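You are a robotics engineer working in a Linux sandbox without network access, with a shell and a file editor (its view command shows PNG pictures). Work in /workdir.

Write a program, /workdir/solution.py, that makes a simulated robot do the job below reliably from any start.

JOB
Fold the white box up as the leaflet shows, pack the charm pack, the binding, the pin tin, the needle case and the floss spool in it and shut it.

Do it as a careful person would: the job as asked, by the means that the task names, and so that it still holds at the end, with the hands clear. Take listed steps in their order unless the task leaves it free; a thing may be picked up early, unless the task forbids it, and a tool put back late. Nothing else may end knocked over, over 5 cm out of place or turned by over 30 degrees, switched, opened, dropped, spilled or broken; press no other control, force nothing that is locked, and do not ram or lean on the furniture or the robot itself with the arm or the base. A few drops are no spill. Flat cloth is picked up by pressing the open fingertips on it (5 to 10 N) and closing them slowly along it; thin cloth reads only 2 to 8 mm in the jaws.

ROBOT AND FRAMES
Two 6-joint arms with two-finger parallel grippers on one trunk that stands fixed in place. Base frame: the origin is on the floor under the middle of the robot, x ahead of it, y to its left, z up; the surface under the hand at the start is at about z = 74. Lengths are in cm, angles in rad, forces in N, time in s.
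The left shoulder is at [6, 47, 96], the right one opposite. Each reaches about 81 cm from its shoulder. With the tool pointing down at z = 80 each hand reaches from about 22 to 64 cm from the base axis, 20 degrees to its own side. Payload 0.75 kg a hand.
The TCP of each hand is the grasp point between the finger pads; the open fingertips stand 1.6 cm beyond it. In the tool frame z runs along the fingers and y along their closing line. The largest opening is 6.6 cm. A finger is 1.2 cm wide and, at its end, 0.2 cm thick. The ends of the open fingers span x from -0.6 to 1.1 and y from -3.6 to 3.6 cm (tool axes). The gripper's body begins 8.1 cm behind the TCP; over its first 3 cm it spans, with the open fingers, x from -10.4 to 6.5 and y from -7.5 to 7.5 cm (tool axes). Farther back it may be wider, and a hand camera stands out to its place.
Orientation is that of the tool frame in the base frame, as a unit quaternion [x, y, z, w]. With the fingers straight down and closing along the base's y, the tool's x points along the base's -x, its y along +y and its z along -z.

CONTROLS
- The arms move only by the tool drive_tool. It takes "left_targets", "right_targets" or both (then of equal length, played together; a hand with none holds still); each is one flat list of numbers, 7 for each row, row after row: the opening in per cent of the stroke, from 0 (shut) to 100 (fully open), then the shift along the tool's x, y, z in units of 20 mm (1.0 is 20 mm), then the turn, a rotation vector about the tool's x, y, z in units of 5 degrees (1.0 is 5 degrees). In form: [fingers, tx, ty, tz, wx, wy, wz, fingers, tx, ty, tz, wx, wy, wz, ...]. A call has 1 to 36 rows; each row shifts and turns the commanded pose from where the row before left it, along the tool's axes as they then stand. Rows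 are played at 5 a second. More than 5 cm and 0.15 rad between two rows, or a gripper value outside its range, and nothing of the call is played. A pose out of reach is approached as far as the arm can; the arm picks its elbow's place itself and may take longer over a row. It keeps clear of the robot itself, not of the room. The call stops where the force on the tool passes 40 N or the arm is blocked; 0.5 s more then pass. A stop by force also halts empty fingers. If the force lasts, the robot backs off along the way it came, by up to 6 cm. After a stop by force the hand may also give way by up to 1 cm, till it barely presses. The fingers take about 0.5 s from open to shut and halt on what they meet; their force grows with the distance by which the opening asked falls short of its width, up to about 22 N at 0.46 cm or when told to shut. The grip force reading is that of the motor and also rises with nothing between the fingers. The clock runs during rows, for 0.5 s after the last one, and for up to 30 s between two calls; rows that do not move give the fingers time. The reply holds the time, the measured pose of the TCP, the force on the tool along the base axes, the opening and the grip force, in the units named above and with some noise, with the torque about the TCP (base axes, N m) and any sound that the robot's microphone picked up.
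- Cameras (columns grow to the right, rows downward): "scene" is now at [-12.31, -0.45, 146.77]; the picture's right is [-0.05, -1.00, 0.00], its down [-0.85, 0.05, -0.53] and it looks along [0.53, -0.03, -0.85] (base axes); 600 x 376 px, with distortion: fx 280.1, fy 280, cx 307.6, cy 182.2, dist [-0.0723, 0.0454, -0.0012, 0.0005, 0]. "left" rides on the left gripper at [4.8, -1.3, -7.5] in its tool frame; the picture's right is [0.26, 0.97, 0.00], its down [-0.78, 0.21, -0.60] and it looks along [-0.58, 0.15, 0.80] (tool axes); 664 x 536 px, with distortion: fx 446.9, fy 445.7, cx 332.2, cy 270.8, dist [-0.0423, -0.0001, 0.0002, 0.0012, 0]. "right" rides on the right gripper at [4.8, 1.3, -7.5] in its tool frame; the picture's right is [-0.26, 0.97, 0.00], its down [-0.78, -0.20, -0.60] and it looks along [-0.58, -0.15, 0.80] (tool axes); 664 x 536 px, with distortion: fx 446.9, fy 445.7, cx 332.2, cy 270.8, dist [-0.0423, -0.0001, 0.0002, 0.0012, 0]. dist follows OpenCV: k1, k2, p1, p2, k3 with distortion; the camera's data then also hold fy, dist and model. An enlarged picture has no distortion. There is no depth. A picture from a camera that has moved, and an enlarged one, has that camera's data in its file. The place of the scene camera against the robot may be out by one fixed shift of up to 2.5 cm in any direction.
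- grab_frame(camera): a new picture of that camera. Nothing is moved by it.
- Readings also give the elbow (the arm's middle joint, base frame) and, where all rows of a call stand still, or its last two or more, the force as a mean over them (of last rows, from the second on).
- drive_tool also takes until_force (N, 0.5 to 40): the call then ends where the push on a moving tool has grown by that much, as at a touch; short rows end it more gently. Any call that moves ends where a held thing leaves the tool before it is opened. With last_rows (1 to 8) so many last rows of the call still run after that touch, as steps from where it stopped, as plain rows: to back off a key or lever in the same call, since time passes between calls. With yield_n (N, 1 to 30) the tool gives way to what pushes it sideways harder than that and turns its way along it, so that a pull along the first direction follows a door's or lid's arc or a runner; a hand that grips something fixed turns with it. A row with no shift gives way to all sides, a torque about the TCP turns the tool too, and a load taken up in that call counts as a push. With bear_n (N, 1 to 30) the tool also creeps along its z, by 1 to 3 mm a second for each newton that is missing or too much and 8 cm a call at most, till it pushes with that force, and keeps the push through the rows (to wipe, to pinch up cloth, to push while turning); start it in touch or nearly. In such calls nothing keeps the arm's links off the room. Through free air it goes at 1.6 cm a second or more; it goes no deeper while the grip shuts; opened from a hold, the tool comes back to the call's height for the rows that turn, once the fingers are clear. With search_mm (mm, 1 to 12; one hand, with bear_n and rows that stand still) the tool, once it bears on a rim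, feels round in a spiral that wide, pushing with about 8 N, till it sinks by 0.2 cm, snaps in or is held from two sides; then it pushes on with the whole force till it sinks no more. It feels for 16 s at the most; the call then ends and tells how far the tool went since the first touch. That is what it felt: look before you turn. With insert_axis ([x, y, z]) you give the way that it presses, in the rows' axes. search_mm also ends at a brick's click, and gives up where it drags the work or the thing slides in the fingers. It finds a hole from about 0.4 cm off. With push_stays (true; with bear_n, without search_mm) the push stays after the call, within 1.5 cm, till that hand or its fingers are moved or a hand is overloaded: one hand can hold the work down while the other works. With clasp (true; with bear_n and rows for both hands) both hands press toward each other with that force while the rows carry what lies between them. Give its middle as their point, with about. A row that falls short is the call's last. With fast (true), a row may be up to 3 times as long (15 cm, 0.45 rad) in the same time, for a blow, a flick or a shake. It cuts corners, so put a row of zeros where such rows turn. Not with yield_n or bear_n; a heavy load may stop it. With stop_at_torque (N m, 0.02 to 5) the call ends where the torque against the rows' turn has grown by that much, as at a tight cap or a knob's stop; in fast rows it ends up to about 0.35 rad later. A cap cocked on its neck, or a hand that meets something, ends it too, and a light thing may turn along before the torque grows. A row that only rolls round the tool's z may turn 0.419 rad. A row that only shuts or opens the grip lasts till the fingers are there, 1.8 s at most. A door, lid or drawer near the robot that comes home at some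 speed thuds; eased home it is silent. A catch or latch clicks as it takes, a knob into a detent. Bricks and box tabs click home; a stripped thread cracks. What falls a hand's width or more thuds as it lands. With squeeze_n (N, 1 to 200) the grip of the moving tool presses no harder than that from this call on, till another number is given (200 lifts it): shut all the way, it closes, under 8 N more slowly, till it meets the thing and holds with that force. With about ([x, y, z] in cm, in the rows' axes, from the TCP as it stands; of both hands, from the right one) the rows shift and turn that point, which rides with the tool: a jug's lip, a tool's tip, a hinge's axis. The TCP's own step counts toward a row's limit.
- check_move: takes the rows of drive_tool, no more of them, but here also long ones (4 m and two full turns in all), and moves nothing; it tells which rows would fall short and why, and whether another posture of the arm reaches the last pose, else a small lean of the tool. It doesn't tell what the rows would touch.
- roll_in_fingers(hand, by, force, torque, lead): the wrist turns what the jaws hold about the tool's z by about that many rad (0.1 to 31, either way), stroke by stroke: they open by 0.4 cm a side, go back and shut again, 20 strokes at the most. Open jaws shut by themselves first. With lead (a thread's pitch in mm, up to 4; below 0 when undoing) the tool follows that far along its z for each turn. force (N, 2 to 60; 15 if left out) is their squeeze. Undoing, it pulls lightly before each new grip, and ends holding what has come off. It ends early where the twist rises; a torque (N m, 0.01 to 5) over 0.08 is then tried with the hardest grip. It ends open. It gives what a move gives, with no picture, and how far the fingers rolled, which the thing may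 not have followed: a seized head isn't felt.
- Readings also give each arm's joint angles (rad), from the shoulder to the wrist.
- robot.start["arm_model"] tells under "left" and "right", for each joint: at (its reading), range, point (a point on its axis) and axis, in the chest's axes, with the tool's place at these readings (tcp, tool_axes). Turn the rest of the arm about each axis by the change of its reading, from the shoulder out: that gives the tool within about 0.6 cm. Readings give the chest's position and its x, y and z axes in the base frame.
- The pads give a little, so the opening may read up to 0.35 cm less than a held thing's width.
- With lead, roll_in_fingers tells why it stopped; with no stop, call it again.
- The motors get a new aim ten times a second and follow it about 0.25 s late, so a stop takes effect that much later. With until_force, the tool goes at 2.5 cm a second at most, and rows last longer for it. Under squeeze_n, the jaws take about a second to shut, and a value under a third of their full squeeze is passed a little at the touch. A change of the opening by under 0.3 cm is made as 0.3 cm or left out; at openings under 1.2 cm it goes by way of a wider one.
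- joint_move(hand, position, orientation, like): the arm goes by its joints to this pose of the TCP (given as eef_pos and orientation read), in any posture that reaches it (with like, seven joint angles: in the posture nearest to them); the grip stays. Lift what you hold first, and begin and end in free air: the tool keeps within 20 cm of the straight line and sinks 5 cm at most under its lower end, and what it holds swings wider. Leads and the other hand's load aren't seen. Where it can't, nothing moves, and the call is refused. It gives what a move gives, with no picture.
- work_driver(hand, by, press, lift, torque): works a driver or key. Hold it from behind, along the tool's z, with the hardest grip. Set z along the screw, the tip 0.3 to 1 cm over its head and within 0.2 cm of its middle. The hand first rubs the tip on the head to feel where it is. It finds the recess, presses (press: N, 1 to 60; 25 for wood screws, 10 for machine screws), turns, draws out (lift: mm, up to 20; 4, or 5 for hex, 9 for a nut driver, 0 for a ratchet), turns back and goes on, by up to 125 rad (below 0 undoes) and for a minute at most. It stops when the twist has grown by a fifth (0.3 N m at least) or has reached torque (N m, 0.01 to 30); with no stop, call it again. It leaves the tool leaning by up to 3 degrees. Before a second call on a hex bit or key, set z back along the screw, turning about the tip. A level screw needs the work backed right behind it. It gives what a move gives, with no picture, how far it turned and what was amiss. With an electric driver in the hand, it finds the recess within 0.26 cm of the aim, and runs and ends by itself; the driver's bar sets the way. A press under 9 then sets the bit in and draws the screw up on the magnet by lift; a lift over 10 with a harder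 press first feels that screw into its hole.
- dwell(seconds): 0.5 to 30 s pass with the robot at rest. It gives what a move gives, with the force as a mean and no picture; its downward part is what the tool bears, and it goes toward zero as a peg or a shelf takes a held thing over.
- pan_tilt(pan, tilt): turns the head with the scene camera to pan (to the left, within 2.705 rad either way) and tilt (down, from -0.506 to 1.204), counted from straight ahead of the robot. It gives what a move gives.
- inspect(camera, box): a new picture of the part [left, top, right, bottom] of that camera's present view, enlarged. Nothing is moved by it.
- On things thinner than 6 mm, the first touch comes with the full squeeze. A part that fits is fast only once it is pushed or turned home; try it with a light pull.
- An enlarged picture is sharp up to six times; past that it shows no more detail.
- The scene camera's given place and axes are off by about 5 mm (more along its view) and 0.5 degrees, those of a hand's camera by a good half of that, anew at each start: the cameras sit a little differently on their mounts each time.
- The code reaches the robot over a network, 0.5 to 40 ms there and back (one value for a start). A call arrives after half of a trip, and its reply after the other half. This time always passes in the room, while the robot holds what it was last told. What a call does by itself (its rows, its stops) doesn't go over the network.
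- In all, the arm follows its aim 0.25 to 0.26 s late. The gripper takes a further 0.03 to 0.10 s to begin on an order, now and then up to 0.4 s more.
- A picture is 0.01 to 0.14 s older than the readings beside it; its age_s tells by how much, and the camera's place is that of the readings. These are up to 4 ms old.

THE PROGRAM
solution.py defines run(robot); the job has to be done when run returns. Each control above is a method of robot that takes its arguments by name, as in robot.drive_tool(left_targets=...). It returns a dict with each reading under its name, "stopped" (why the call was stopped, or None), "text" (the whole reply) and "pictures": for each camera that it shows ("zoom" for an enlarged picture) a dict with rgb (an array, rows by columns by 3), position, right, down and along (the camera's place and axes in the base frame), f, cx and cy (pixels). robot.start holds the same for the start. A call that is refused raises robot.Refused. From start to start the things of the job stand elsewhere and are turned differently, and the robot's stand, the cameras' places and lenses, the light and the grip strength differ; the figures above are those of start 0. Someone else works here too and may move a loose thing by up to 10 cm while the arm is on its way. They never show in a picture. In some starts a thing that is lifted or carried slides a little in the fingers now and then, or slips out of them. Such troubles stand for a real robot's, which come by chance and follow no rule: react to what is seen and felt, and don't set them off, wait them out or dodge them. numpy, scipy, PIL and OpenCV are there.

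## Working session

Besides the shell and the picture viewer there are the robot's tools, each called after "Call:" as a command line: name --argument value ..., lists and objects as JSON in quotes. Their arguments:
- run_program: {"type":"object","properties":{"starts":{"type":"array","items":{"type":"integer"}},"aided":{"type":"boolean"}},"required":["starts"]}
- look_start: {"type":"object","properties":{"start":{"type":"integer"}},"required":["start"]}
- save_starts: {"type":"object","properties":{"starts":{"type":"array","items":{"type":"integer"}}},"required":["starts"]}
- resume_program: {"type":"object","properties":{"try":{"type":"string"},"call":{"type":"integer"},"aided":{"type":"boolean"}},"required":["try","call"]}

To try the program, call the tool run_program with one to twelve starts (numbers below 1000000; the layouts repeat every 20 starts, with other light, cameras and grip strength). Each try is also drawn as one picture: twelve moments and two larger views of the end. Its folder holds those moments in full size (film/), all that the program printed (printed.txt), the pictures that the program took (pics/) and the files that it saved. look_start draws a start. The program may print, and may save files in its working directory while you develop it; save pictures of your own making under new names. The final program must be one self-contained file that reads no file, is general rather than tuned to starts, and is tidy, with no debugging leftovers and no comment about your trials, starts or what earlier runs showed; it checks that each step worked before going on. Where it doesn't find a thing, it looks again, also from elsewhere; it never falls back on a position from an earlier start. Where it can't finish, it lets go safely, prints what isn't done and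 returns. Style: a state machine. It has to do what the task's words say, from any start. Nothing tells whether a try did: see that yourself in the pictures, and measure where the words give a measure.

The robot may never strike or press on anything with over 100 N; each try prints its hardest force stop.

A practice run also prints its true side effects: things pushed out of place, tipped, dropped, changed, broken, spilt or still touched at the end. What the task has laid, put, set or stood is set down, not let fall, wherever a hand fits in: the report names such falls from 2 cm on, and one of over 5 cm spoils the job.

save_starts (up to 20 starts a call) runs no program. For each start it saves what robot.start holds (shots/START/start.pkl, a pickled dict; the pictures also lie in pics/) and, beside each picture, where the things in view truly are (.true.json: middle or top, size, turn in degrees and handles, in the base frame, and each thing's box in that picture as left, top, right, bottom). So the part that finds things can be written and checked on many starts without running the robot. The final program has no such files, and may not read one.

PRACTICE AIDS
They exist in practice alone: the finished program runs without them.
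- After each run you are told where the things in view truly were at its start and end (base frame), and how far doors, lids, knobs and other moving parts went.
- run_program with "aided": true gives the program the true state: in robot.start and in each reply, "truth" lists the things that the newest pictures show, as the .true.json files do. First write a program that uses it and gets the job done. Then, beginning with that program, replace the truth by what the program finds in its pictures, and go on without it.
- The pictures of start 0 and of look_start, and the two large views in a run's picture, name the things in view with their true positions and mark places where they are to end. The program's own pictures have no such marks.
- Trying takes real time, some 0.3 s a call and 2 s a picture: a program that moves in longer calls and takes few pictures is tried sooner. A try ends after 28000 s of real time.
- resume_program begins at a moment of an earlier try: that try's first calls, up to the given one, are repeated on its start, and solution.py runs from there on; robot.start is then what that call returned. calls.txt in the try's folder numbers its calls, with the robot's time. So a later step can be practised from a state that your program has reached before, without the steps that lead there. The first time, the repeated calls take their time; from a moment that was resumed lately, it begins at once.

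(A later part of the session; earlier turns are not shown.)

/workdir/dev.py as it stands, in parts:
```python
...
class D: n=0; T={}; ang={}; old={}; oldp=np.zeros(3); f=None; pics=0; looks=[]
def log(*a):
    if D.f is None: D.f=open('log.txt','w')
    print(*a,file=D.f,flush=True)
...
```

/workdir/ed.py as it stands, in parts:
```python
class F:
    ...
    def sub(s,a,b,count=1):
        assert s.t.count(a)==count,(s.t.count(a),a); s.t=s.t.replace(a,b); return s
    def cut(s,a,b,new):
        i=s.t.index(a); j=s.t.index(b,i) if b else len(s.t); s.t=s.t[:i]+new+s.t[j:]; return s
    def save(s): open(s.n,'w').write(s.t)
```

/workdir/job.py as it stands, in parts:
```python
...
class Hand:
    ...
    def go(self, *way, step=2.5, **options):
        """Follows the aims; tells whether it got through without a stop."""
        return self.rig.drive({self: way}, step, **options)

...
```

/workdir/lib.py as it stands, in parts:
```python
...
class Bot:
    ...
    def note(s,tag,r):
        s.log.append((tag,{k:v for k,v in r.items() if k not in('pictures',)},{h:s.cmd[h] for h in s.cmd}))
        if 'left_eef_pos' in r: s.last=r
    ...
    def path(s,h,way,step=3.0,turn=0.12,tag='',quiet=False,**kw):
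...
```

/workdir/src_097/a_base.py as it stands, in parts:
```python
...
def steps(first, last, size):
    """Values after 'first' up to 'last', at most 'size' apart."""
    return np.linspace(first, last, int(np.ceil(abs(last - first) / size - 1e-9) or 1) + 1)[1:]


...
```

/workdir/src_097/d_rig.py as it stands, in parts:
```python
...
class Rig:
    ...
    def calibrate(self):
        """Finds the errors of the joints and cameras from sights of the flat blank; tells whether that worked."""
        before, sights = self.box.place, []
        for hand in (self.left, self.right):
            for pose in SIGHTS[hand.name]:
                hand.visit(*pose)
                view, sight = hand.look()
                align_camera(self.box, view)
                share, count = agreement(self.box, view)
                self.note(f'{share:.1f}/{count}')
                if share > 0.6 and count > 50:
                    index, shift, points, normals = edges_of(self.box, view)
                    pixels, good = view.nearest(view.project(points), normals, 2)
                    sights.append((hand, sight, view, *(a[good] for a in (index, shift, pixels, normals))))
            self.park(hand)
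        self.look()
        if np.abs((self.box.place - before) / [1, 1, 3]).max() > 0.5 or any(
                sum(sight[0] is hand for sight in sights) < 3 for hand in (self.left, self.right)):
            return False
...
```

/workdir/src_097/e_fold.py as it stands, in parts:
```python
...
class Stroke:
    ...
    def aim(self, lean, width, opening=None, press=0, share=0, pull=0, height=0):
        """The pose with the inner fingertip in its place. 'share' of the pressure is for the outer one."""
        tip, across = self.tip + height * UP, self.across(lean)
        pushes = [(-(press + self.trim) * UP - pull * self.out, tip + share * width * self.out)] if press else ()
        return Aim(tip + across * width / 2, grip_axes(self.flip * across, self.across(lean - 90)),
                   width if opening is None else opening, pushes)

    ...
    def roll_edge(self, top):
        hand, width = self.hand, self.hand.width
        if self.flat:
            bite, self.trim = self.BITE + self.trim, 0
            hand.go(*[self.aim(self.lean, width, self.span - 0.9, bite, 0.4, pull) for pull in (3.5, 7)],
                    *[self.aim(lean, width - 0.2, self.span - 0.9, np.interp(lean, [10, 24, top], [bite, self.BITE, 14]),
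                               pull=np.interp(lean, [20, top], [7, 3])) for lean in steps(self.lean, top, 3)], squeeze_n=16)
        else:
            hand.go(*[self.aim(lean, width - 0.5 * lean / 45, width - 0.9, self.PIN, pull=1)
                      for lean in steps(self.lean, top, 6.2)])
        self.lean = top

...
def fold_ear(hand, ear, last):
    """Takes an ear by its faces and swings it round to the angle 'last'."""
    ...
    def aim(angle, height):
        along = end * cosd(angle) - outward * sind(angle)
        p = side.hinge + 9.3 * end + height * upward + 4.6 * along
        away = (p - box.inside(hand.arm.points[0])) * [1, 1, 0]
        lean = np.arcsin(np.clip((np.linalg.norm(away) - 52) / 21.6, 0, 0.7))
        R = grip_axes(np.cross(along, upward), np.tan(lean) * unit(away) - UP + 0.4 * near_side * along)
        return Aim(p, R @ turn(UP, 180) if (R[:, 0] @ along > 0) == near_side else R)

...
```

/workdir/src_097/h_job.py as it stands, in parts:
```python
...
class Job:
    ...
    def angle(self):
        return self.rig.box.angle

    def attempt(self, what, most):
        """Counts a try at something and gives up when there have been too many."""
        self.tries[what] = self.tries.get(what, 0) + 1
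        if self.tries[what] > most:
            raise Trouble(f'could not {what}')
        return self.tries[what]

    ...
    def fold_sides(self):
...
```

```bash
cd /workdir; cat src/f_lid.py src/g_pack.py
```

```text
# ---------------------------------------------------------------- working the lid

LID = 18.14  # from the lid's hinge to the ridge, where the tuck begins


def on_lid(slope, distance, off=HALF_CARD, back=None):
    """A point outside the lid when that points at the angle 'slope' and the back wall at the angle 'back'."""
    if back is None:
        back = np.interp(slope, [0, 20, 45, 114], [0, 13, 27, 90])
    return PANELS['back'].hinge + 4.8 * ray(back) + distance * ray(slope) + off * ray(slope - 90)


def on_tuck(slope, tuck, distance, off=HALF_CARD, back=None):
    return on_lid(slope, LID, 0, back) + distance * ray(slope + tuck) + off * ray(slope + tuck - 90)


def astride(rear, front, flip):
    """The pose that has one fingertip at each of these points."""
    lean = np.degrees(np.arctan2(*(rear - front)[:0:-1]))
    return by_finger(rear, 1, lean, np.linalg.norm(rear - front), flip)


def lift_lid(hand, holder, last):
    """'holder' tips the box till the lid's end is off the table; the other hand slips a finger under it, swings
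    the lid up to the slope 'last' and lets it back."""
    angle = hand.rig.box.angle
    first, foot, (grip, axes) = angle['back'] + angle['lid'], vec(0, -9.8, 0), holder.pose()
    tilt = max(8 - first / 2, 0)
    edge = foot + turn(U, tilt) @ (on_tuck(first, angle['tuck'], 3.9, 0, angle['back']) - foot) - 2.3 * UP

    def tipped(by, press):
        return Aim(foot + turn(U, by) @ (grip - foot), turn(U, by) @ axes, 0, [(-press * UP, grip)])

    def under(v, z, flip):
        return by_finger(edge + vec(0, v, z), 1, -55, OPEN, flip)

    def hooked(slope, flip):
        return by_finger(on_lid(slope, LID - 1), 1, np.interp(slope, [35, 100], [-55, -25]), OPEN, flip)

    flip = hand.best_way_round(lambda flip: [under(0, 0, flip), hooked(60, flip), hooked(last, flip)])
    holder.go(*[tipped(by, 2) for by in steps(0, tilt, 1.5)])
    hand.fly(under(5.5, 8, flip), squeeze_n=200)
    hand.settle(under(5, -2.8, flip))
    hand.go(under(-3.5, -2.4, flip), hooked(max(first, 15), flip), step=1)
    holder.go(*[tipped(by, 2) for by in steps(tilt, 0, 1.5)], tipped(0, 10))
    hand.go(*[hooked(slope, flip) for slope in steps(max(first, 15), last, 4)])
    hand.rig.wait(10)
    hand.go(*[hooked(slope, flip) for slope in steps(last, 50, 5)])
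    p, R = hand.pose()
    hand.fly(Aim(p - 9 * R[:, 2], R))


def fold_wing(hand, wing, last):
    """Takes a wing of the raised lid by its faces, at its upper end, and swings it round to the angle 'last'."""
    angle, side = hand.rig.box.angle, PANELS[wing].out
    slope = angle['back'] + angle['lid']
    hinge = on_lid(slope, 14.9, 0, angle['back']) + 8.58 * side

    def aim(bent, flip):
        out = side * cosd(bent) + ray(slope + 90) * sind(bent)
        tilt = np.interp(bent, [0, 150], [15, 37])
        return Aim(hinge + 2.75 * out - 0.3 * bent / 150 * ray(slope),
                   grip_axes(flip * np.cross(out, ray(slope)), -ray(slope) * cosd(tilt) - out * sind(tilt)))

    flip = hand.best_way_round(lambda flip: [aim(bent, flip) for bent in (0, 50, 100, 150)])
    first = aim(angle[wing], flip)
    hand.fly(Aim(first.p + 12 * ray(slope) + 3 * side, first.R, 5))
    take_hold(hand, first.p, first.R, 5, back=6)
    hand.go(*[aim(bent, flip) for bent in steps(angle[wing], last, 5)])
    hand.rig.wait(20)
    hand.go(*[aim(bent, flip) for bent in steps(last, 88, 5.5)])
    let_go(hand, 3, back=9)


def fold_tuck(hand, last):
    """Takes the tuck of the raised lid by its faces and bends it to the angle 'last'; the lid dips for that."""
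    angle = hand.rig.box.angle
    first, back = angle['back'] + angle['lid'], angle['back']

    def aim(tuck, flip):
        dip = np.interp(first + tuck, [100, first + last], [0, max(first + last - 145, 0)])
        return by_finger(on_tuck(first - dip, tuck, 1.2, 0, back - dip / 2), 1, first - dip + tuck - 90, 0, flip)

    flip = hand.best_way_round(lambda flip: [aim(tuck, flip) for tuck in (0, 60, last)])
    take_hold(hand, *aim(angle['tuck'], flip)[:2], OPEN)
    hand.go(*[aim(tuck, flip) for tuck in steps(angle['tuck'], last, 5)])
    hand.rig.wait(8)
    hand.go(*[aim(tuck, flip) for tuck in steps(last, 60, 5)])
    let_go(hand, 4.5)


def swing_lid(hand, holder):
    """Hooks a finger under the lid's end and swings the lid over the tray and back, which sets its two creases.
    'holder' lets go of the front wall on the way. Tells whether the wings went in between the sides."""
    angle = hand.rig.box.angle
    first, tuck = angle['back'] + angle['lid'], angle['tuck']

    def hooked(slope, flip, gap=0, width=OPEN):
        tip = on_lid(slope, LID, HALF_CARD + gap) - np.interp(slope, [60, 100], [2.5, 1.9]) * ray(max(slope, 55))
        return by_finger(tip, 1, -35, width, flip)

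    def caged(slope, flip, back=90):
        return astride(on_lid(slope, LID - 1.9, back=back), on_tuck(slope, tuck, 2.3, back=back), flip)

    flip = hand.best_way_round(lambda flip: [hooked(20, flip), hooked(70, flip), caged(115, flip), caged(165, flip)])
    start = hooked(max(first - 4, 12), flip, 0.5)
    hand.fly(start._replace(p=start.p - 7 * start.R[:, 2] + 2 * V), start._replace(p=start.p + 2 * V), squeeze_n=200)
    hand.settle(start)
    hand.go(*[hooked(slope, flip) for slope in steps(first, 120, 4)])
    hand.go(*[hooked(120, flip, 0, width) for width in steps(OPEN, caged(122, flip).width, 0.5)], caged(122, flip),
            squeeze_n=5)
    let_go(holder, 2.5, back=3.5)
    holder.fly(Aim(holder.pose()[0] + vec(0, -10, 2), holder.pose()[1]))
    hand.rig.park(holder)
    entered = (hand.go(*[caged(slope, flip) for slope in steps(122, 144, 3)], squeeze_n=200)
               and hand.pose()[0][2] < caged(144, flip).p[2] + 0.6)
    if entered:
        hand.go(*[caged(slope, flip) for slope in steps(144, 165, 3)])
        hand.rig.wait(15)
    last = 165 if entered else 144
    hand.go(*[caged(slope, flip, np.interp(slope, [110, last], [60, 88])) for slope in steps(last, 110, 4)])
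    p, R = hand.pose()
    hand.fly(Aim(p + vec(0, 2, 2), R), Aim(p + vec(0, 6, 8), R, OPEN))
    return entered


def shut_lid(left, right, bend):
    """The left hand lays the lid over and then backs the box; the right one takes the ridge between its
    fingertips, bends the tuck to the angle 'bend', leads it in behind the front wall and presses the lid home."""
    rig, angle = left.rig, left.rig.box.angle
    back, first, tuck = angle['back'], angle['back'] + angle['lid'], angle['tuck']
    behind, held = upright(90, 45, -90), 163
    flip = right.best_way_round(lambda flip: [by_finger(vec(0, -9, 6), 1, lean, 0, flip) for lean in (10, 40)])

    def on_top(slope, gap=0):
        p = on_lid(slope, 4.5, 0.35 + gap, np.interp(slope, [first, 150, 165], [back, 85, 88]))
        return Aim(p, behind, OPEN, [(np.interp(slope, [first, 165], [0, 4]) * ray(slope + 90), p)])

    def fingertips(slope, bent):
        return on_lid(slope, LID - 2.3, back=89), on_tuck(slope, bent, 2.6, back=89)

    stop = by_finger(vec(0, -10.1, 3), 1, 42, 0, flip)
    right.fly(stop._replace(p=stop.p + vec(0, -3, 6)), squeeze_n=200)
    right.settle(stop)
    start = on_top(first, 1.2)
    left.fly(start._replace(p=start.p + vec(0, 12, 20)), start._replace(p=start.p + vec(0, 6, 2)), squeeze_n=200)
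    left.settle(start)
    left.go(*[on_top(slope) for slope in steps(first, 160, 3)])
    rig.note('over')
    above = astride(*fingertips(held, tuck), flip)
    right.fly(stop._replace(p=stop.p + vec(0, -4, 2)), Aim(above.p + vec(0, -8, 5), above.R, above.width),
              Aim(above.p + vec(0, 1, 5), above.R))
    right.settle(above)
    rig.note('caged')
    backstop = vec(0, 10.3, 3.7)
    left.fly(Aim(left.pose()[0] + vec(0, 1, 1.5), behind), Aim(vec(0, 12.5, 7.5), behind), Aim(backstop + 1.5 * V, behind))
    left.settle(Aim(backstop, behind))
    rig.note('backed')
    shift = (left.pose()[0] - backstop) * V
    right.go(*[astride(*(fingertips(held, bent) + shift), flip) for bent in steps(tuck, bend - 8, 6)])
    for _ in range(4):
        short = (left.pose()[0] - backstop + fingertips(held, bend)[1] - right.fingertip(-V))[1]
        rig.note(f'short {short:.2f} tips {right.fingertip(V).round(1)} {right.fingertip(-V).round(1)}')
        if short < 0.15:
            break
        shift = shift + (0.7 * short - 0.3) * V
        right.go(astride(*(fingertips(held, bend) + shift), flip))
    right.go(*[astride(*(fingertips(slope, bend) + shift), flip) for slope in steps(held, 169.5, 1)])
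    rig.note(f'lowered {right.fingertip(V).round(1)} {right.fingertip(-V).round(1)}')
    rear, front = fingertips(169.5, bend) + shift
    for rear_z, front_v, front_z in ((7.0, 0, 5.6), (6.4, -0.5, 5.7), (6.2, -3, 5.7), (5.0, -3.3, 4.4)):
        way = np.linspace([rear, front], [(*rear[:2], rear_z), (0, shift[1] - 8.5 + front_v, front_z)], 5)[1:]
        right.go(*[astride(*tips, flip) for tips in way])
        rear, front = way[-1]
        rig.note(f'{right.fingertip(V).round(1)} {right.fingertip(-V).round(1)}')
    right.go(*[astride(rear, front, flip)._replace(pushes=[(-6 * UP, rear)])] * 3)
    rig.note(f'pressed {right.fingertip(V).round(1)}')
    rig.wait(15)
    left.fly(Aim(backstop + 3 * V, behind), Aim(vec(0, 15, 12), behind))
    lift_off(right, 12)


# ---------------------------------------------------------------- the things to pack

# Logarithms of red over green and of blue over green.
COLOURS = {'grey': (-0.04, 0.02), 'beige': (0.09, -0.17), 'wood': (0.2, -0.45), 'orange': (0.29, -1.1),
           'pink': (0.6, 0.16), 'red': (1.0, 0), 'blue': (-0.18, 0.28), 'green': (-0.33, -0.28)}

# A way that a thing may lie: the colour at the rim of its top, whether its sides have that colour too, its width
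# between the fingers, its length (none if it is round) and its height.
Shape = namedtuple('Shape', 'colour sides width length height')
# 'level' is the height at which the sight line to the patch of its colour meets its axis, 'patch' the area of
# that patch, and 'spot' its place in the box.
Thing = namedtuple('Thing', 'colour level patch spot shapes')
SEARCHED = (22, -32), (66, 24)  # corners of the part of the table where the things are sought
THINGS = {
    'charm pack': Thing('orange', 1.8, 14, (-3.6, 2.8), [Shape('orange', False, 5.25, 5.25, 1.8)]),
    'binding': Thing('pink', 1.4, 28, (3.7, 2.6), [Shape('pink', True, 5.0, None, 2.2)]),
    'pin tin': Thing('blue', 1.1, 13, (-4.4, -3.5), [Shape('blue', True, 4.9, None, 1.9)]),
    'needle case': Thing('green', 0.8, 21, (5.3, -3.6), [Shape('green', True, 2.8, 5.6, 1.7)]),
    'floss spool': Thing('red', -0.3, 1.8, (0.8, -4.3), [Shape('white', False, 3.2, None, 2.4),
                                                         Shape('red', False, 2.7, 2.0, 1.6)]),
}


def colour_map(view, colour):
    """A picture that is higher by 1 where that colour shows than around it."""
    level = np.log(cv2.GaussianBlur(view.rgb.astype(np.float32), (0, 0), 1) + 4)
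    if colour == 'white':
        return level[..., 2] / 0.3
    tint = level[..., ::2] - level[..., 1:2]
    nearest = np.argmin([((tint - np.float32(own)) ** 2).sum(2) for own in COLOURS.values()], 0)
    return ((nearest == list(COLOURS).index(colour)) & (level.max(2) > 3.4)).astype(np.float32)


def sample(picture, view, points):
    pixels = view.project(points)
    return map_coordinates(picture, [pixels[..., 1], pixels[..., 0]], order=1)


def spot_thing(thing, view, box, taken):
    """The place where a patch of the thing's colour shows best, away from the places that are taken, and its share
    of the area that it should have. In the box, where walls and other things hide some of it, that counts double."""
    cell, shape = 0.25, thing.shapes[0]
    points = np.stack(np.meshgrid(*(np.arange(a, b, cell) for a, b in zip(*SEARCHED)), TABLE + 0.5 + thing.level), -1)[:, :, 0]
    plan = sample(colour_map(view, thing.colour), view, points)
    radius = np.hypot(*np.mgrid[-24:25, -24:25]) * cell - max(shape.width, shape.length or 0) / 2
    area = cv2.filter2D(plan, -1, np.interp(radius, [-2, 0.7, 1.3, 2.2, 2.8], [1.1, 0.9, -1, -1, 0])) * cell ** 2
    area *= 1 + (np.abs(box.inside(points)[..., :2]).max(2) < 9)
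    for place in taken:
        area *= np.linalg.norm(points[..., :2] - place, axis=2) > 3.3
    best = np.unravel_index(area.argmax(), area.shape)
    return points[best][:2], area[best] / thing.patch


def shape_rim(shape):
    """Points round the shape, and the directions outward there."""
    if shape.length is None:
        out = np.array([(cosd(a), sind(a), 0) for a in range(0, 360, 9)])
        return out * shape.width / 2, out
    out = np.repeat([U, V, -U, -V], 10, 0)
    along = np.cross(UP, out) * np.tile(np.linspace(-0.85, 0.85, 10), 4)[:, None]
    return (out + along) * [shape.width / 2, shape.length / 2, 0], out


def fit_shape(shape, view, near):
    """How well the shape shows near that place, the middle of its foot and the bearing of its width."""
    picture, (rim, out) = colour_map(view, shape.colour), shape_rim(shape)
    best = 0, vec(*near, TABLE + 0.6), 0
    for reach, step, rise, swing, margins in ((3.5, 0.35, 0, 90, [0.35]), (0.4, 0.08, 0.8, 10, [0.06, 0.2])):
        _, foot, bearing = best
        grid, best = np.arange(-reach, reach + step / 2, step), (0, foot, bearing)
        feet = foot + np.stack(np.meshgrid(grid, grid, np.arange(-rise, rise + 0.1, 0.2)), -1).reshape(-1, 1, 3)
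        for yaw in np.linspace(-swing, swing, 21) + bearing if shape.length else [0]:
            R = turn(UP, yaw)
            side_shows = shape.sides & (((view.eye - foot - rim @ R.T) * (out @ R.T)).sum(1) > 0)
            edge = feet + rim @ R.T + shape.height * ~side_shows[:, None] * UP
            score = np.mean([np.clip(sample(picture, view, edge - m * out @ R.T)
                                     - sample(picture, view, edge + m * out @ R.T), 0, 1) for m in margins], (0, 2))
            if score.max() > best[0]:
                best = score.max(), feet[score > score.max() - 0.02, 0].mean(0), yaw
    return best


def seek(thing, view, box, taken):
    """Where the thing is, if this view shows it: by its shape at its spot in the box, else by its colour."""
    spot = box.outside(vec(*thing.spot, 0))[:2]
    score, foot, _ = fit_shape(thing.shapes[0], view, spot)
    if score > 0.75 and np.linalg.norm(foot[:2] - spot) < 1.5:
        return foot[:2]
    place, share = spot_thing(thing, view, box, taken)
    return place if share > 0.45 else None


def find_things(rig):
    """The places of the things; what the scene camera does not show is sought with the right hand's."""
    def views():
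        yield rig.zoom(np.array([(a[0], b[1], TABLE) for a in SEARCHED for b in SEARCHED]), 0)
        for x, y, yaw in ((36, -12, 0), (36, 3, 0), (42, 0, -90), (33, 7, -90)):
            rig.right.visit(x, y, 23, upright(yaw, 10, 60))
            yield rig.right.look()[0]

    places = {}
    for view in views():
        for name, thing in THINGS.items():
            place = places[name] if name in places else seek(thing, view, rig.box, places.values())
            if place is not None:
                places[name] = place
        if len(places) == len(THINGS):
            break
    return places


def leaning(yaw, lean):
    """Tool axes turned to that bearing, with the hand leaning toward its camera."""
    return upright(yaw, lean, yaw + 180)


def least_lean(hand, p, yaw, lean):
    """The lean, from the given one up, with which the hand reaches that place with some room to spare."""
    return next((lean for lean in range(lean, 44, 4) if hand.reaches(Aim(p + 1.5 * V, leaning(yaw, lean)))), 44)


def pick_up(hand, thing, near, others):
    """Looks at the thing from close by and takes it. Gives its shape, the lean of the hand and the offset from
    the fingertips to its foot in the tool's axes, or nothing if that did not work."""
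    box = hand.rig.box
    lean = least_lean(hand, vec(*thing.spot, 8), -90, 8)
    p = box.inside(vec(*near, TABLE + 1.5))
    R = leaning(-90, least_lean(hand, p + 7 * UP, -90, 18))
    hand.fly(Aim(p - 9 * R[:, 2] + 2 * R[:, 0], R, OPEN), squeeze_n=200)
    view = hand.look()[0]
    (score, foot, bearing), shape = max(((fit_shape(shape, view, near), shape) for shape in thing.shapes),
                                        key=lambda fit: fit[0][0])
    hand.rig.note(f'score {score:.2f} foot {foot.round(2)} bearing {bearing:.0f} lean {lean:.0f}')
    if score < 0.45:
        return None
    foot = box.inside(foot)
    foot[2] = np.clip(foot[2], 0, 0.8)
    width = min(shape.width + 2, OPEN)

    def awkward(yaw):
        tips = foot + np.outer([-0.5, 0.5], width * upright(yaw)[:, 1])
        room = min([np.linalg.norm(box.outside(tips)[:, :2] - other, axis=1).min() for other in others] + [4.2])
        return abs(yaw + 90) / 90 - 2 * room + 9 * (yaw + box.place[2] < -108)

    stride = 15 if shape.length is None else 90 if shape.length == shape.width else 180
    first = 0 if shape.length is None else (bearing - box.place[2] - 90) % stride
    yaw = min(np.arange(first - 180, 90, stride), key=awkward)
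    p = foot + 0.65 * UP + 0.25 * upright(yaw)[:, 0]
    lean = least_lean(hand, p, yaw, lean)
    R = leaning(yaw, lean)
    hand.settle(Aim(p + 3.2 * UP, R, width))
    if hand.go(*[Aim(p, R)] * 3, step=0.8) and hand.pose()[0][2] > p[2] + 0.3 and hand.force[2] < 7:
        hand.take_stock()
        hand.go(Aim(p, R))
    if hand.pose()[0][2] < p[2] + 0.6 and hand.go(Aim(p, R, shape.width), *[Aim(p, R, 0)] * 4):
        if abs(hand.width - shape.width) < 0.7:
            p, R = hand.pose()
            return shape, lean, (foot - p) @ R * [1, 0, 1]
    let_go(hand, width, back=8)
    return None


def put_in(hand, spot, shape, lean, offset):
    """Carries what the hand holds over the wall and sets it down at its spot."""
    start, R = hand.pose(), leaning(-90, lean)
    p = vec(*spot, 2 * HALF_CARD + 0.1) - R @ offset
    over = 6 * UP
    if (hand.go(Aim(start[0] + UP, start[1]), Aim(start[0] * [1, 1, 0] + p * UP + over, start[1]), step=1.2)
            and hand.settle(Aim(p + over, R)) and hand.settle(Aim(p + 2.6 * UP, R))):
        hand.go(Aim(p, R), *[Aim(p, R, None, [(-4 * UP, p)])] * 3, step=0.7)
    let_go(hand, min(hand.width + 0.9, OPEN), back=7)
```

```bash
cd /workdir; cat src/h_job.py; cat x_bite.py; cat show.py
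```

```text
# ---------------------------------------------------------------- the job

HOME = vec(34.8, 11.8, -5)  # where both hands reach the tray and the lid
LOCKED = {'front': 90, 'top': 80, 'inner': 100,
          **dict.fromkeys(('left side', 'right side', 'left front ear', 'right front ear'), 90)}
LID_OPEN = [{'back': (-2, 25), 'lid': (-2, 30)}, {'back': (25, 55), 'lid': (-5, 30)}, {'back': (38, 65), 'lid': (33, 65)}]


class Job:
    """The state machine. Each state does one thing, checks it, and returns the state that comes next."""

    def __init__(self, robot):
        self.rig = Rig(robot)
        self.left, self.right = self.rig.left, self.rig.right
        self.tries = {}
        self.folded = set()

    @property
    def angle(self):
        return self.rig.box.angle

    def attempt(self, what, most):
        """Counts a try at something and gives up when there have been too many."""
        self.tries[what] = self.tries.get(what, 0) + 1
        if self.tries[what] > most:
            raise Trouble(f'could not {what}')
        return self.tries[what]

    def inspect_box(self, *cases):
        self.rig.park(self.left)
        self.rig.look(*cases)

    def bring(self, place, slack):
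        """Moves the box to a place where the hands reach what comes next, unless it lies near enough."""
        for _ in range(5):
            walls = [side for side in ('right side', 'left side') if self.angle[side] > 75]
            if np.abs((self.rig.box.place - place) * [1, 1, bool(walls) / 3]).max() < slack:
                return
            if 'front' in self.folded and self.right.reaches(FRONT_GRIP._replace(p=FRONT_GRIP.p + V)):
                carry(self.right, FRONT_GRIP, place)
                self.rig.park(self.right)
            elif walls:
                carry(self.left, side_grip(self.rig.box, walls[0]), place)
            else:
                slide(self.left, place)
            self.inspect_box()
        raise Trouble('could not move the box')

    def stands(self, crease, wanted):
        """Whether that crease has been seen to stay at the wanted angle."""
        if self.angle[crease] >= wanted:
            self.folded.add(crease)
        return crease in self.folded

    def find_blank(self):
        pan = 0.1 + 0.1 * self.attempt('find the blank', 4)
        for hand in (self.right, self.left):
            self.rig.park(hand)
        return self.fold_sides if self.rig.find_blank(pan) and self.rig.calibrate() else self.find_blank

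    def fold_sides(self):
        for side, place, slack in (('left side', (44.5, 21, -5), 3), ('right side', (39.5, 21.5, -3), 2.5)):
            if not self.stands(side, 86):
                self.attempt(f'fold the {side}', 15)
                self.bring(place, slack)
                before = self.angle[side]
                Stroke(self.left, side).run(151 + 3 * self.attempt(f'set the {side}', 8) if before >= 55 else 151)
                ears = {side.replace('side', ear): (-55, 5) for ear in ('front ear', 'back ear') if before > 30}
                self.inspect_box({side: (max(before - 6, 0), before + 45 if before < 28 else 112), **ears})
                return self.fold_sides
        return self.fold_front_ears

    def fold_ear(self, ear, wanted):
        last = 148 + 6 * (self.attempt(f'fold the {ear}', 4) - 1)
        fold_ear(self.left, ear, last)
        self.rig.park(self.left)

    def fold_front_ears(self):
        for ear, u in (('left front ear', 6), ('right front ear', -6)):
            if not self.stands(ear, 76):
                self.bring((36, 20.5, -3), 1.0)
                press_on(self.right, vec(u, -13.6, 0), upright(90, 30, 90), 14, 0)
                self.fold_ear(ear, 76)
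                lift_off(self.right)
                self.rig.park(self.right)
                self.rig.look({ear: (self.angle[ear] - 5, 105)})
                return self.fold_front_ears
        return self.raise_front

    def raise_front(self):
        if self.angle['front'] > 30:
            return self.lock_front
        self.bring((36, 20.5, -3), 1.0)
        if self.angle['top'] + self.angle['inner'] < 9:
            self.attempt('lift the edge of the inner wall', 9)
            Stroke(self.left, 'inner').run(0)
            self.inspect_box({'inner': (0, 40)})
        else:
            self.attempt('raise the front wall', 4)
            press_on(self.left, vec(0, 6, 0), upright(90, 15, -90), 12, OPEN)
            raise_front_flap(self.right)
            self.rig.park(self.right)
            lift_off(self.left)
            self.inspect_box({'front': (0, 70), 'inner': (5, 50)})
        return self.raise_front

    def lock_front(self):
        self.attempt('lock the front wall', 5)
        self.bring((33.7, 11.5, -4), 1.0)
        clicks = self.rig.clicks
        press_on(self.left, vec(0, 6, 0), upright(90, 15, -90), 16, OPEN)
        if self.angle['top'] + self.angle['inner'] < 150:
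            roll_inner_wall(self.right)
        else:
            take_hold(self.right, vec(-5.7, -9.3, 1), upright(0), 3.5)
        locked = rock_front(self.right, clicks)
        self.rig.park(self.right)
        lift_off(self.left)
        if locked:
            self.angle.update(LOCKED)
            self.folded.add('front')
            self.inspect_box()
            return self.fold_back_ears
        self.inspect_box(*[{'front': front, 'top': top, 'inner': inner} for front, top, inner in (
            ((20, 70), (-2, 8), (5, 45)), ((45, 80), (25, 60), (20, 70)), ((85, 91), (62, 78), (100, 112)))])
        return self.raise_front

    def fold_back_ears(self):
        for ear in ('left back ear', 'right back ear'):
            if not self.stands(ear, 76):
                self.bring((35, 13, -15), 1.5)
                hold_front(self.right)
                self.fold_ear(ear, 76)
                let_go(self.right, 3.5)
                self.rig.park(self.right)
                self.rig.look({ear: (self.angle[ear] - 5, 105)})
                return self.fold_back_ears
        return self.raise_back

    @property
    def slope(self):
        return self.angle['back'] + self.angle['lid']

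    def inspect_lid(self, flaps):
        """Frees the box and looks at it, wherever the lid may have come to stand."""
        if self.right.opening == 0:
            let_go(self.right, 3.5)
        self.rig.park(self.right)
        self.inspect_box(*[{**case, **flaps} for case in LID_OPEN])

    def raise_back(self):
        if self.slope > (22 if 'back' in self.folded else 35):
            self.folded.add('back')
            return self.fold_wings
        self.attempt('raise the back wall', 4)
        self.bring(HOME, 1.2)
        hold_front(self.right)
        lift_lid(self.left, self.right, 130)
        self.inspect_lid({'tuck': (self.angle['tuck'] - 10, self.angle['tuck'] + 15)})
        return self.raise_back

    def fold_wings(self):
        for wing in ('left wing', 'right wing'):
            if not self.stands(wing, 78):
                last = 154 + 3 * (self.attempt(f'fold the {wing}', 4) - 1)
                self.bring(HOME, 2)
                hold_front(self.right)
                fold_wing(self.left, wing, last)
                self.inspect_lid({wing: (self.angle[wing] - 5, 105), 'tuck': (-35, max(self.angle['tuck'], 0) + 10)})
                return self.raise_back
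        return self.fold_tuck

    def fold_tuck(self):
        if self.stands('tuck', 48):
            return self.set_lid
        last = 112 + 8 * (self.attempt('fold the tuck', 4) - 1)
        self.bring(HOME, 2)
        hold_front(self.right)
        fold_tuck(self.left, last)
        self.inspect_lid({'tuck': (self.angle['tuck'] - 10, 0.6 * last - 6)})
        return self.set_lid if self.stands('tuck', 48) else self.raise_back

    def set_lid(self):
        if self.slope > 85:
            return self.pack
        self.attempt('crease the hinge of the lid', 4)
        self.bring(HOME, 2)
        hold_front(self.right)
        if not swing_lid(self.left, self.right):
            self.folded -= {'left wing', 'right wing', 'tuck'}
            self.angle.update({'left wing': 77, 'right wing': 77})
        self.inspect_lid({'tuck': (self.angle['tuck'] - 10, self.angle['tuck'] + 15)})
        return self.raise_back

    def pack(self):
        self.rig.park(self.right)
        self.inspect_box()
        self.bring(HOME - U, 1.5)
        places = find_things(self.rig)
        self.rig.note(' '.join(f"{n[:5]}{self.rig.box.inside(vec(*p, 0))[:2].round(1)}" for n, p in places.items()))
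        for name, thing in THINGS.items():
            if name not in places:
                self.attempt(f'find the {name}', 3)
                return self.pack
            if np.linalg.norm(self.rig.box.inside(vec(*places[name], TABLE))[:2] - thing.spot) > 1.8:
                self.attempt(f'pack the {name}', 6)
                hold = pick_up(self.right, thing, places.pop(name), places.values())
                if hold:
                    put_in(self.right, thing.spot, *hold)
                return self.pack
        return self.shut

    def shut(self):
        self.attempt('shut the lid', 4)
        shut_lid(self.left, self.right, 98)
        self.rig.park(self.right)
        self.rig.park(self.left)
        self.rig.wait(20)
        self.rig.look({'back': (84, 92), 'lid': (75, 95)}, {'back': (60, 90), 'lid': (45, 75)}, *LID_OPEN)
        return None if self.angle['back'] + self.angle['lid'] > 174 else self.shut

    def give_up(self):
        for hand in (self.left, self.right):
            if hand.pose()[0][2] < 8:
                let_go(hand, min(hand.width + 2, OPEN))
            self.rig.park(hand)

    def run(self):
        state = self.find_blank
        try:
            while state:
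                state = state()
            print('The box is folded, packed and shut.')
        except (Trouble, self.rig.robot.Refused) as trouble:
            print(f'Not done, from the step {state.__name__} on: {trouble}')
            self.give_up()


def run(robot):
    Job(robot).run()
import dev, job as J, numpy as np
from job import *
def trial(job,name,pull=7,share=0.4,lean0=-3,opening=3.9,sq=16,pre=(0.5,1),rate=3,bite=21):
    rig=job.rig; h=job.left
    s=Stroke(h,'left side'); s.lean=lean0; s.BITE=bite; s.set_down(); F0=h.force.round(); w0=h.width
    b,s.trim=s.BITE+s.trim,0; p0=dev.true_place()
    ok=h.go(*[s.aim(s.lean,w0,opening,b,share,pull*k) for k in pre],*[s.aim(l,w0-0.2,opening,b,pull=pull) for l in steps(s.lean,14,rate)],squeeze_n=sq)
    out=f"{name:8} yaw{p0[2]:3.0f} x{p0[0]:3.0f} w0={w0} F0={F0} -> Ls={dev.D.ang['left side']:4.1f} w={h.width} g={float(h.read('finger_force')):.0f} F={h.force.round()} dx={dev.true_place()[0]-p0[0]:.1f} {'' if ok else 'STOP'}"
    print(out,file=open('res.txt','a'))
    s.lean=14; s.let_go(); job.inspect_box({'left side':(0,15)})
    if rig.box.place[0]>45.5: slide(h,(42.5,21.5,0)); job.inspect_box()
def script(job):
    for k in range(3):
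        trial(job,'A')
        trial(job,'nopre',pre=())
        trial(job,'open4.2',opening=4.2)
        trial(job,'sq11',sq=11)
        trial(job,'pull3',pull=3,sq=11)
        trial(job,'share.1',share=0.1)
"""python3 show.py RUN [from to] : digest or a range of calls"""
import sys,re,glob
for d in sorted(glob.glob(f'/workdir/runs/{sys.argv[1]}*')):
    L=open(d+'/log.txt').read().split('\n'); print('#####',d[14:])
    if len(sys.argv)>2:
        n=0
        for l in L:
            m=re.match(r'\[(\d+)\]',l); n=int(m.group(1)) if m else n
            if int(sys.argv[2])<=n<=int(sys.argv[3]) and not re.search(r'(inspect_box|look):\d+',l): print(re.sub(r'\s+',' ',re.sub(r':\d+','',l)).replace('[ ','[').replace(' ]',']')[:170])
        continue
    out=""; e0=(0,0,0); state=None; ang={}; peak={}; n=0
    for l in L:
        m=re.match(r'== (\w+) @(\d+)',l)
        if m:
            if m.group(1)!=state: state=m.group(1); out+=f'\n{state}:'
            out+=f' @{m.group(2)}'; peak={}
        elif l.startswith('['):
            n=int(re.match(r'\[(\d+)',l).group(1))
            for k,v in re.findall(r'(\w+)=(-?\d+) ',l.split('|')[-1]+' '): peak[k]=max(peak.get(k,-99),int(v))
            if 'STOP' in l: x=re.search(r'at (\d+) N',l); out+=f" !{n}{'F' if 'force' in l else 'H' if 'held' in l else '?'}"
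            if 'heard' in l: out+=' '+re.search(r'heard: ([^|]*)',l).group(1).strip()
            if 'carry' in l or 'slide' in l: out+=' mv'
        elif 'LOOK' in l:
            e=[float(x) for x in re.search(r'err=\[(.*?)\]',l).group(1).split()]
            A={k:(int(v),int(x)) for k,v,x in re.findall(r'(\w+)=(-?\d+)\(([-+]\d+)\)',l)}
            for k,(v,x) in A.items():
                if abs(v-x-ang.get(k,(0,0))[0]+ang.get(k,(0,0))[1])>2 or abs(x-ang.get(k,(0,0))[1])>3: out+=f" {k}{v-x}({x:+d})"+(f"^{peak[k]}" if peak.get(k,0)>v-x+8 else '')
            ang=A
            if max(abs(e[0]-e0[0]),abs(e[1]-e0[1]),abs(e[2]-e0[2])/4)>0.25: out+=f" E{e[0]:.1f},{e[1]:.1f},{e[2]:.1f}"; e0=e
        elif 'IK miss' in l: out+=f' IK{n+1}'
        elif l.startswith('   #'): out+=' ['+l[5:]+']'
        elif l.startswith(('job.','== END')) or 'Error' in l: out+='\n'+l
    print(out.strip())
```

```bash
cd /workdir; cat runs/098*/res.txt; cat t_bite.py; cat ed.py; python3 show.py 097 | grep "^####\|^fold_sides" | sed 's/\[goal[^]]*\]\]//g' | cut -c1-560
```

```text
A        yaw 20 x 44 w0=5.68 F0=[-1.  1. 22.] -> Ls=14.2 w=4.73 g=16 F=[-14.   3.  25.] dx=2.4 
nopre    yaw 16 x 42 w0=5.71 F0=[-3.  4. 20.] -> Ls=14.8 w=5.13 g=14 F=[-15.   4.  25.] dx=2.1 
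open4.2  yaw 12 x 43 w0=5.87 F0=[-2.  2. 22.] -> Ls= 0.1 w=5.41 g=0 F=[ 1. -1.  1.] dx=2.3 STOP
sq11     yaw  9 x 44 w0=5.92 F0=[-0.  2. 23.] -> Ls=-0.0 w=5.34 g=0 F=[ 3. -2.  0.] dx=1.7 STOP
pull3    yaw  6 x 45 w0=5.78 F0=[-6.  4. 25.] -> Ls=18.8 w=5.68 g=9 F=[-14.   3.  24.] dx=0.4 
share.1  yaw  4 x 45 w0=5.71 F0=[-1.  2. 21.] -> Ls=18.0 w=5.39 g=15 F=[-16.   2.  27.] dx=1.5 
A        yaw -2 x 42 w0=5.75 F0=[-7.  3. 23.] -> Ls=18.4 w=5.2 g=16 F=[-15.   0.  25.] dx=1.8 
nopre    yaw -5 x 43 w0=5.81 F0=[-7.  5. 24.] -> Ls= 3.6 w=5.73 g=0 F=[ 5. -2. -0.] dx=1.7 STOP
open4.2  yaw -8 x 44 w0=5.95 F0=[-9.  4. 25.] -> Ls=20.5 w=5.24 g=16 F=[-15.   1.  23.] dx=1.6 
sq11     yaw-11 x 42 w0=5.93 F0=[-5.  3. 23.] -> Ls=21.0 w=5.64 g=10 F=[-14.  -1.  20.] dx=1.5 
pull3    yaw-13 x 42 w0=5.95 F0=[-9.  2. 25.] -> Ls=24.8 w=5.81 g=10 F=[-16.   3.  26.] dx=0.3 
share.1  yaw-14 x 43 w0=5.68 F0=[-8.  4. 25.] -> Ls=23.2 w=5.13 g=14 F=[-15.  -1.  22.] dx=1.4 
A        yaw-15 x 44 w0=5.64 F0=[-4.  1. 24.] -> Ls=23.2 w=5.46 g=16 F=[-18.   2.  26.] dx=0.9 
nopre    yaw-16 x 44 w0=5.93 F0=[-7.  2. 22.] -> Ls=24.9 w=5.64 g=16 F=[-18.   1.  26.] dx=1.0 
open4.2  yaw-16 x 45 w0=5.9 F0=[-8.  2. 22.] -> Ls=24.9 w=5.3 g=14 F=[-15.   0.  23.] dx=1.3 
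sq11     yaw-18 x 43 w0=6.04 F0=[-10.   4.  24.] -> Ls=26.0 w=5.71 g=10 F=[-16.  -1.  24.] dx=1.1 
pull3    yaw-19 x 43 w0=5.97 F0=[-8.  2. 22.] -> Ls=30.1 w=5.78 g=9 F=[-17.   2.  29.] dx=0.0 
share.1  yaw-20 x 43 w0=5.8 F0=[-10.   3.  25.] -> Ls=28.7 w=5.27 g=16 F=[-15.  -2.  22.] dx=1.2 
import re,glob,sys
import numpy as np
num=lambda s:np.array([float(x) for x in s.split()])
rows=[]
for d in sorted(x for r in sys.argv[1:] for x in glob.glob(f'runs/{r}*')):
    L=open(d+'/log.txt').read().split('\n'); place=None; A={}
    for i,l in enumerate(L):
        if 'LOOK' in l:
            place=num(re.search(r'place=\[(.*?)\]',l).group(1)); A={k:int(v)-int(x) for k,v,x in re.findall(r'(\w+)=(-?\d+)\(([-+]\d+)\)',l)}
        if 'roll_edge' in l:
            g=lambda l,k:num(re.search(k+r'=\[(.*?)\]',l).group(1)); p=g(L[i-1],' p')
            side='Ls' if p[0]<-6 else 'Rs' if p[0]>6 else 'Iw'
            if A.get(side,0)>=12: continue
            nxt=next(x for x in L[i:] if 'LOOK' in x); B={k:int(v)-int(x) for k,v,x in re.findall(r'(\w+)=(-?\d+)\(([-+]\d+)\)',nxt)}
            w=lambda l:re.search(r'w=\S+ g=\d+',l).group(0)
            rows.append((side,B.get(side,0)>10,f"{d[5:8]}_{d[14:]:4} {side} {A.get(side,0)}->{B.get(side,0):2} {place.round()} {w(L[i-1])} F{g(L[i-1],'F')} | e{g(l,' e')} {w(l)} {'STOP' if 'STOP' in l else ''}"))
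for s in('Ls','Rs','Iw'):
    r=[x for x in rows if x[0]==s]; print(s,sum(x[1] for x in r),len(r))
for x in sorted(rows,key=lambda x:x[:2]):
    if x[0]=='Ls' or not x[1]: print(re.sub(r'\s+',' ',x[2]))
class F:
    def __init__(s,n): s.n='/workdir/'+n; s.t=open(s.n).read()
    def sub(s,a,b,count=1):
        assert s.t.count(a)==count,(s.t.count(a),a); s.t=s.t.replace(a,b); return s
    def cut(s,a,b,new):
        i=s.t.index(a); j=s.t.index(b,i) if b else len(s.t); s.t=s.t[:i]+new+s.t[j:]; return s
    def save(s): open(s.n,'w').write(s.t)
##### 097_start318
fold_sides: @34 !39F E0.1,-0.1,0.1 @44 !52F @57 Ls16(-1)^42 @68 Ls31(-1)^68 @79 !89F Ls69(+0)^136 @93 !101H  LB-34(+0)^-6 LF-34(-1)^-6 Ls93(-1)^156 @109 mv Ls89(-1) Rs8(-1) @129 Rs17(-1)^50 @141 Rs32(-3)^68 @153 mv Rs41(-1)^80 @178 Rs68(+2)^135 @194 !204H  RB-30(+0)^-5 RF-30(-1)^-5 Rs92(+1)^154 @211
##### 097_start320
fold_sides: @34 Ls14(-1)^40 E-0.0,0.4,0.8 @44 !50F Ls30(-1) @55 Ls68(-1)^129 @69 !77H  LB-33(+0)^-6 LF-33(-1)^-6 Ls93(-1)^155 @85 mv Ls90(-1) Rs6(-1) @103 Rs16(-1)^48 @115 mv Rs31(-3)^68 @133 Rs63(+3)^125 @147 !151F !156H  RB-24(+0)^-2 RF-24(+0)^-2 Rs90(+1)^151 @164
##### 097_start321
fold_sides: @34 Ls14(-1)^42 E0.2,-0.1,0.2 @44 Ls30(+0)^67 @54 Ls66(-15)^130 @69 Ls70(-1)^139 @81 !90H  LB-36(+0)^-8 LF-36(+0)^-8 Ls94(-1)^155 @97 mv Ls90(-1) Rs9(+0) @115 Rs18(-1)^50 @126 Rs31(-2)^69 @136 mv Rs64(+3)^124 @158  RB-20(+0)^-5 RF-20(-1)^-5 Rs90(+1)^152 @175
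##### 097_start322
fold_sides: @34 !39F Ls3(+0) E0.2,0.4,0.9 @44 Ls17(-1)^45 @54 Ls32(-1)^70 @64 Ls66(+0)^131 @77 !86H  LB-33(+0)^-5 LF-32(-1)^-5 Ls92(-1)^155 @94 mv Ls89(-1) Rs9(-1) @112 Rs19(-2)^52 @123 Rs33(-4)^72 @134 Rs69(+2)^135 @149 !159H  RB-29(+0)^-5 RF-28(-1)^-5 Rs91(+1)^153 @166
##### 097_start324
fold_sides: @34 !40F E0.2,-0.2,-0.2 @45 !51F @56 @68 mv @87 @97 mv Ls16(-1)^43 @119 Ls29(+0)^65 @129 !135F Ls39(+0)^84 @139 LF0(+11) Ls63(-17)^127 @152 !160F Ls68(-1)^134 @164 mv !185F  LB-32(-9)^-6 LF-32(+0)^-6 Ls92(-1)^155 @192 mv Ls89(-1) Rs5(-1) @210 !216F Rs8(-1) @221 Rs19(-2)^51 @232 mv Rs33(-5)^71 @249 Rs63(+4)^124 @263 !276H  Rs73(+3)^135 @284 mv !299H !300H  RB-22(+0)^-5 RF-22(+7)^-5 Rs90(+1)^150 @307
##### 097_start326
fold_sides: @34 Ls16(-1)^42 E0.3,0.0,-0.1 @45 Ls31(-1)^67 @55 Ls68(-1)^134 @68  LB-34(+0)^-4 LF-33(-1)^-4 Ls92(-1)^155 @85 mv Rs7(-1) @103 Rs19(-2)^50 @114 Rs33(-5)^71 @125 mv Rs66(+3)^131 @146  RB-24(+0)^-4 RF-25(+0)^-4 Rs91(+1)^152 @163
##### 097_start329
fold_sides: @34 !39F E0.3,0.2,0.6 @44 @55 Ls14(-1)^39 @65 Ls28(-1)^64 @75 Ls39(-1)^83 @86 Ls69(-1)^136 @100  LB-39(+0)^-7 LF-38(-1)^-7 Ls94(-1)^158 @117 mv Ls90(-1) Rs9(-1) @135 Rs19(-2)^53 @146 Rs32(-4)^70 @157 Rs71(+2)^136 @172 !185H  RB-29(+0)^-5 RF-29(+0)^-5 Rs92(+1)^154 @192
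##### 097_start336
fold_sides: @34 Ls15(-1)^42 E0.3,-0.4,0.0 @44 !49F Ls30(+0) @54 LB-1(+4) Ls69(-1)^136 @71 !80H  LB-37(+0)^-6 LF-36(-1)^-6 Ls93(-1)^157 @87 mv Ls90(-1) Rs8(+0) @105 Rs17(-1)^50 @117 mv Rs29(-2)^64 @139 Rs39(-7)^84 @149 Rs62(+3)^124 @162 !174H  RB-11(+0) RF-12(-1) Rs88(+1)^147 @182
```

```bash
cd /workdir; python3 - <<'E'
from ed import F
F('src/e_fold.py').cut("            bite, self.trim = self.BITE + self.trim, 0\n","        else:\n            hand.go(*[self.aim(lean, width - 0.5",
'''            bite, self.trim, tight = self.BITE + self.trim, 0, self.span - 0.9

            def rolled(lean):
                return self.aim(lean, width - 0.2, tight, np.interp(lean, [10, 24, top], [bite, self.BITE, 14]),
                                pull=np.interp(lean, [14, 22, top], [3, 6, 3]))

            if hand.go(*[self.aim(self.lean, width, tight, bite, 0.4, pull) for pull in (1.5, 3)],
                       *map(rolled, steps(self.lean, 14, 3)), squeeze_n=11):
                hand.go(*map(rolled, steps(14, top, 3)), squeeze_n=16)
''').save()
F('src/d_rig.py').sub("                self.note(f'{share:.1f}/{count}')\n","").save()
F('src/h_job.py').sub("self.attempt(f'fold the {side}', 15)","self.attempt(f'fold the {side}', 24)").sub("def fold_ear(self, ear, wanted):","def fold_ear(self, ear):").sub("self.fold_ear(ear, 76)","self.fold_ear(ear)",2).save()
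E
python3 build.py
cat > x_first.py <<'E'
import dev
def script(job):
    s=job.find_blank
    while s==job.find_blank: s=s()
    for k in range(4):
        dev.log(f'== fold_sides @{dev.D.n}'); job.fold_sides()
        if job.angle['left side']>11: break
E
cat > solution.py <<'E'
import sys; sys.path.insert(0,'/workdir'); import dev, x_first
def run(robot): dev.run(robot,script=x_first.script)
E
```

```text
(no output)
```

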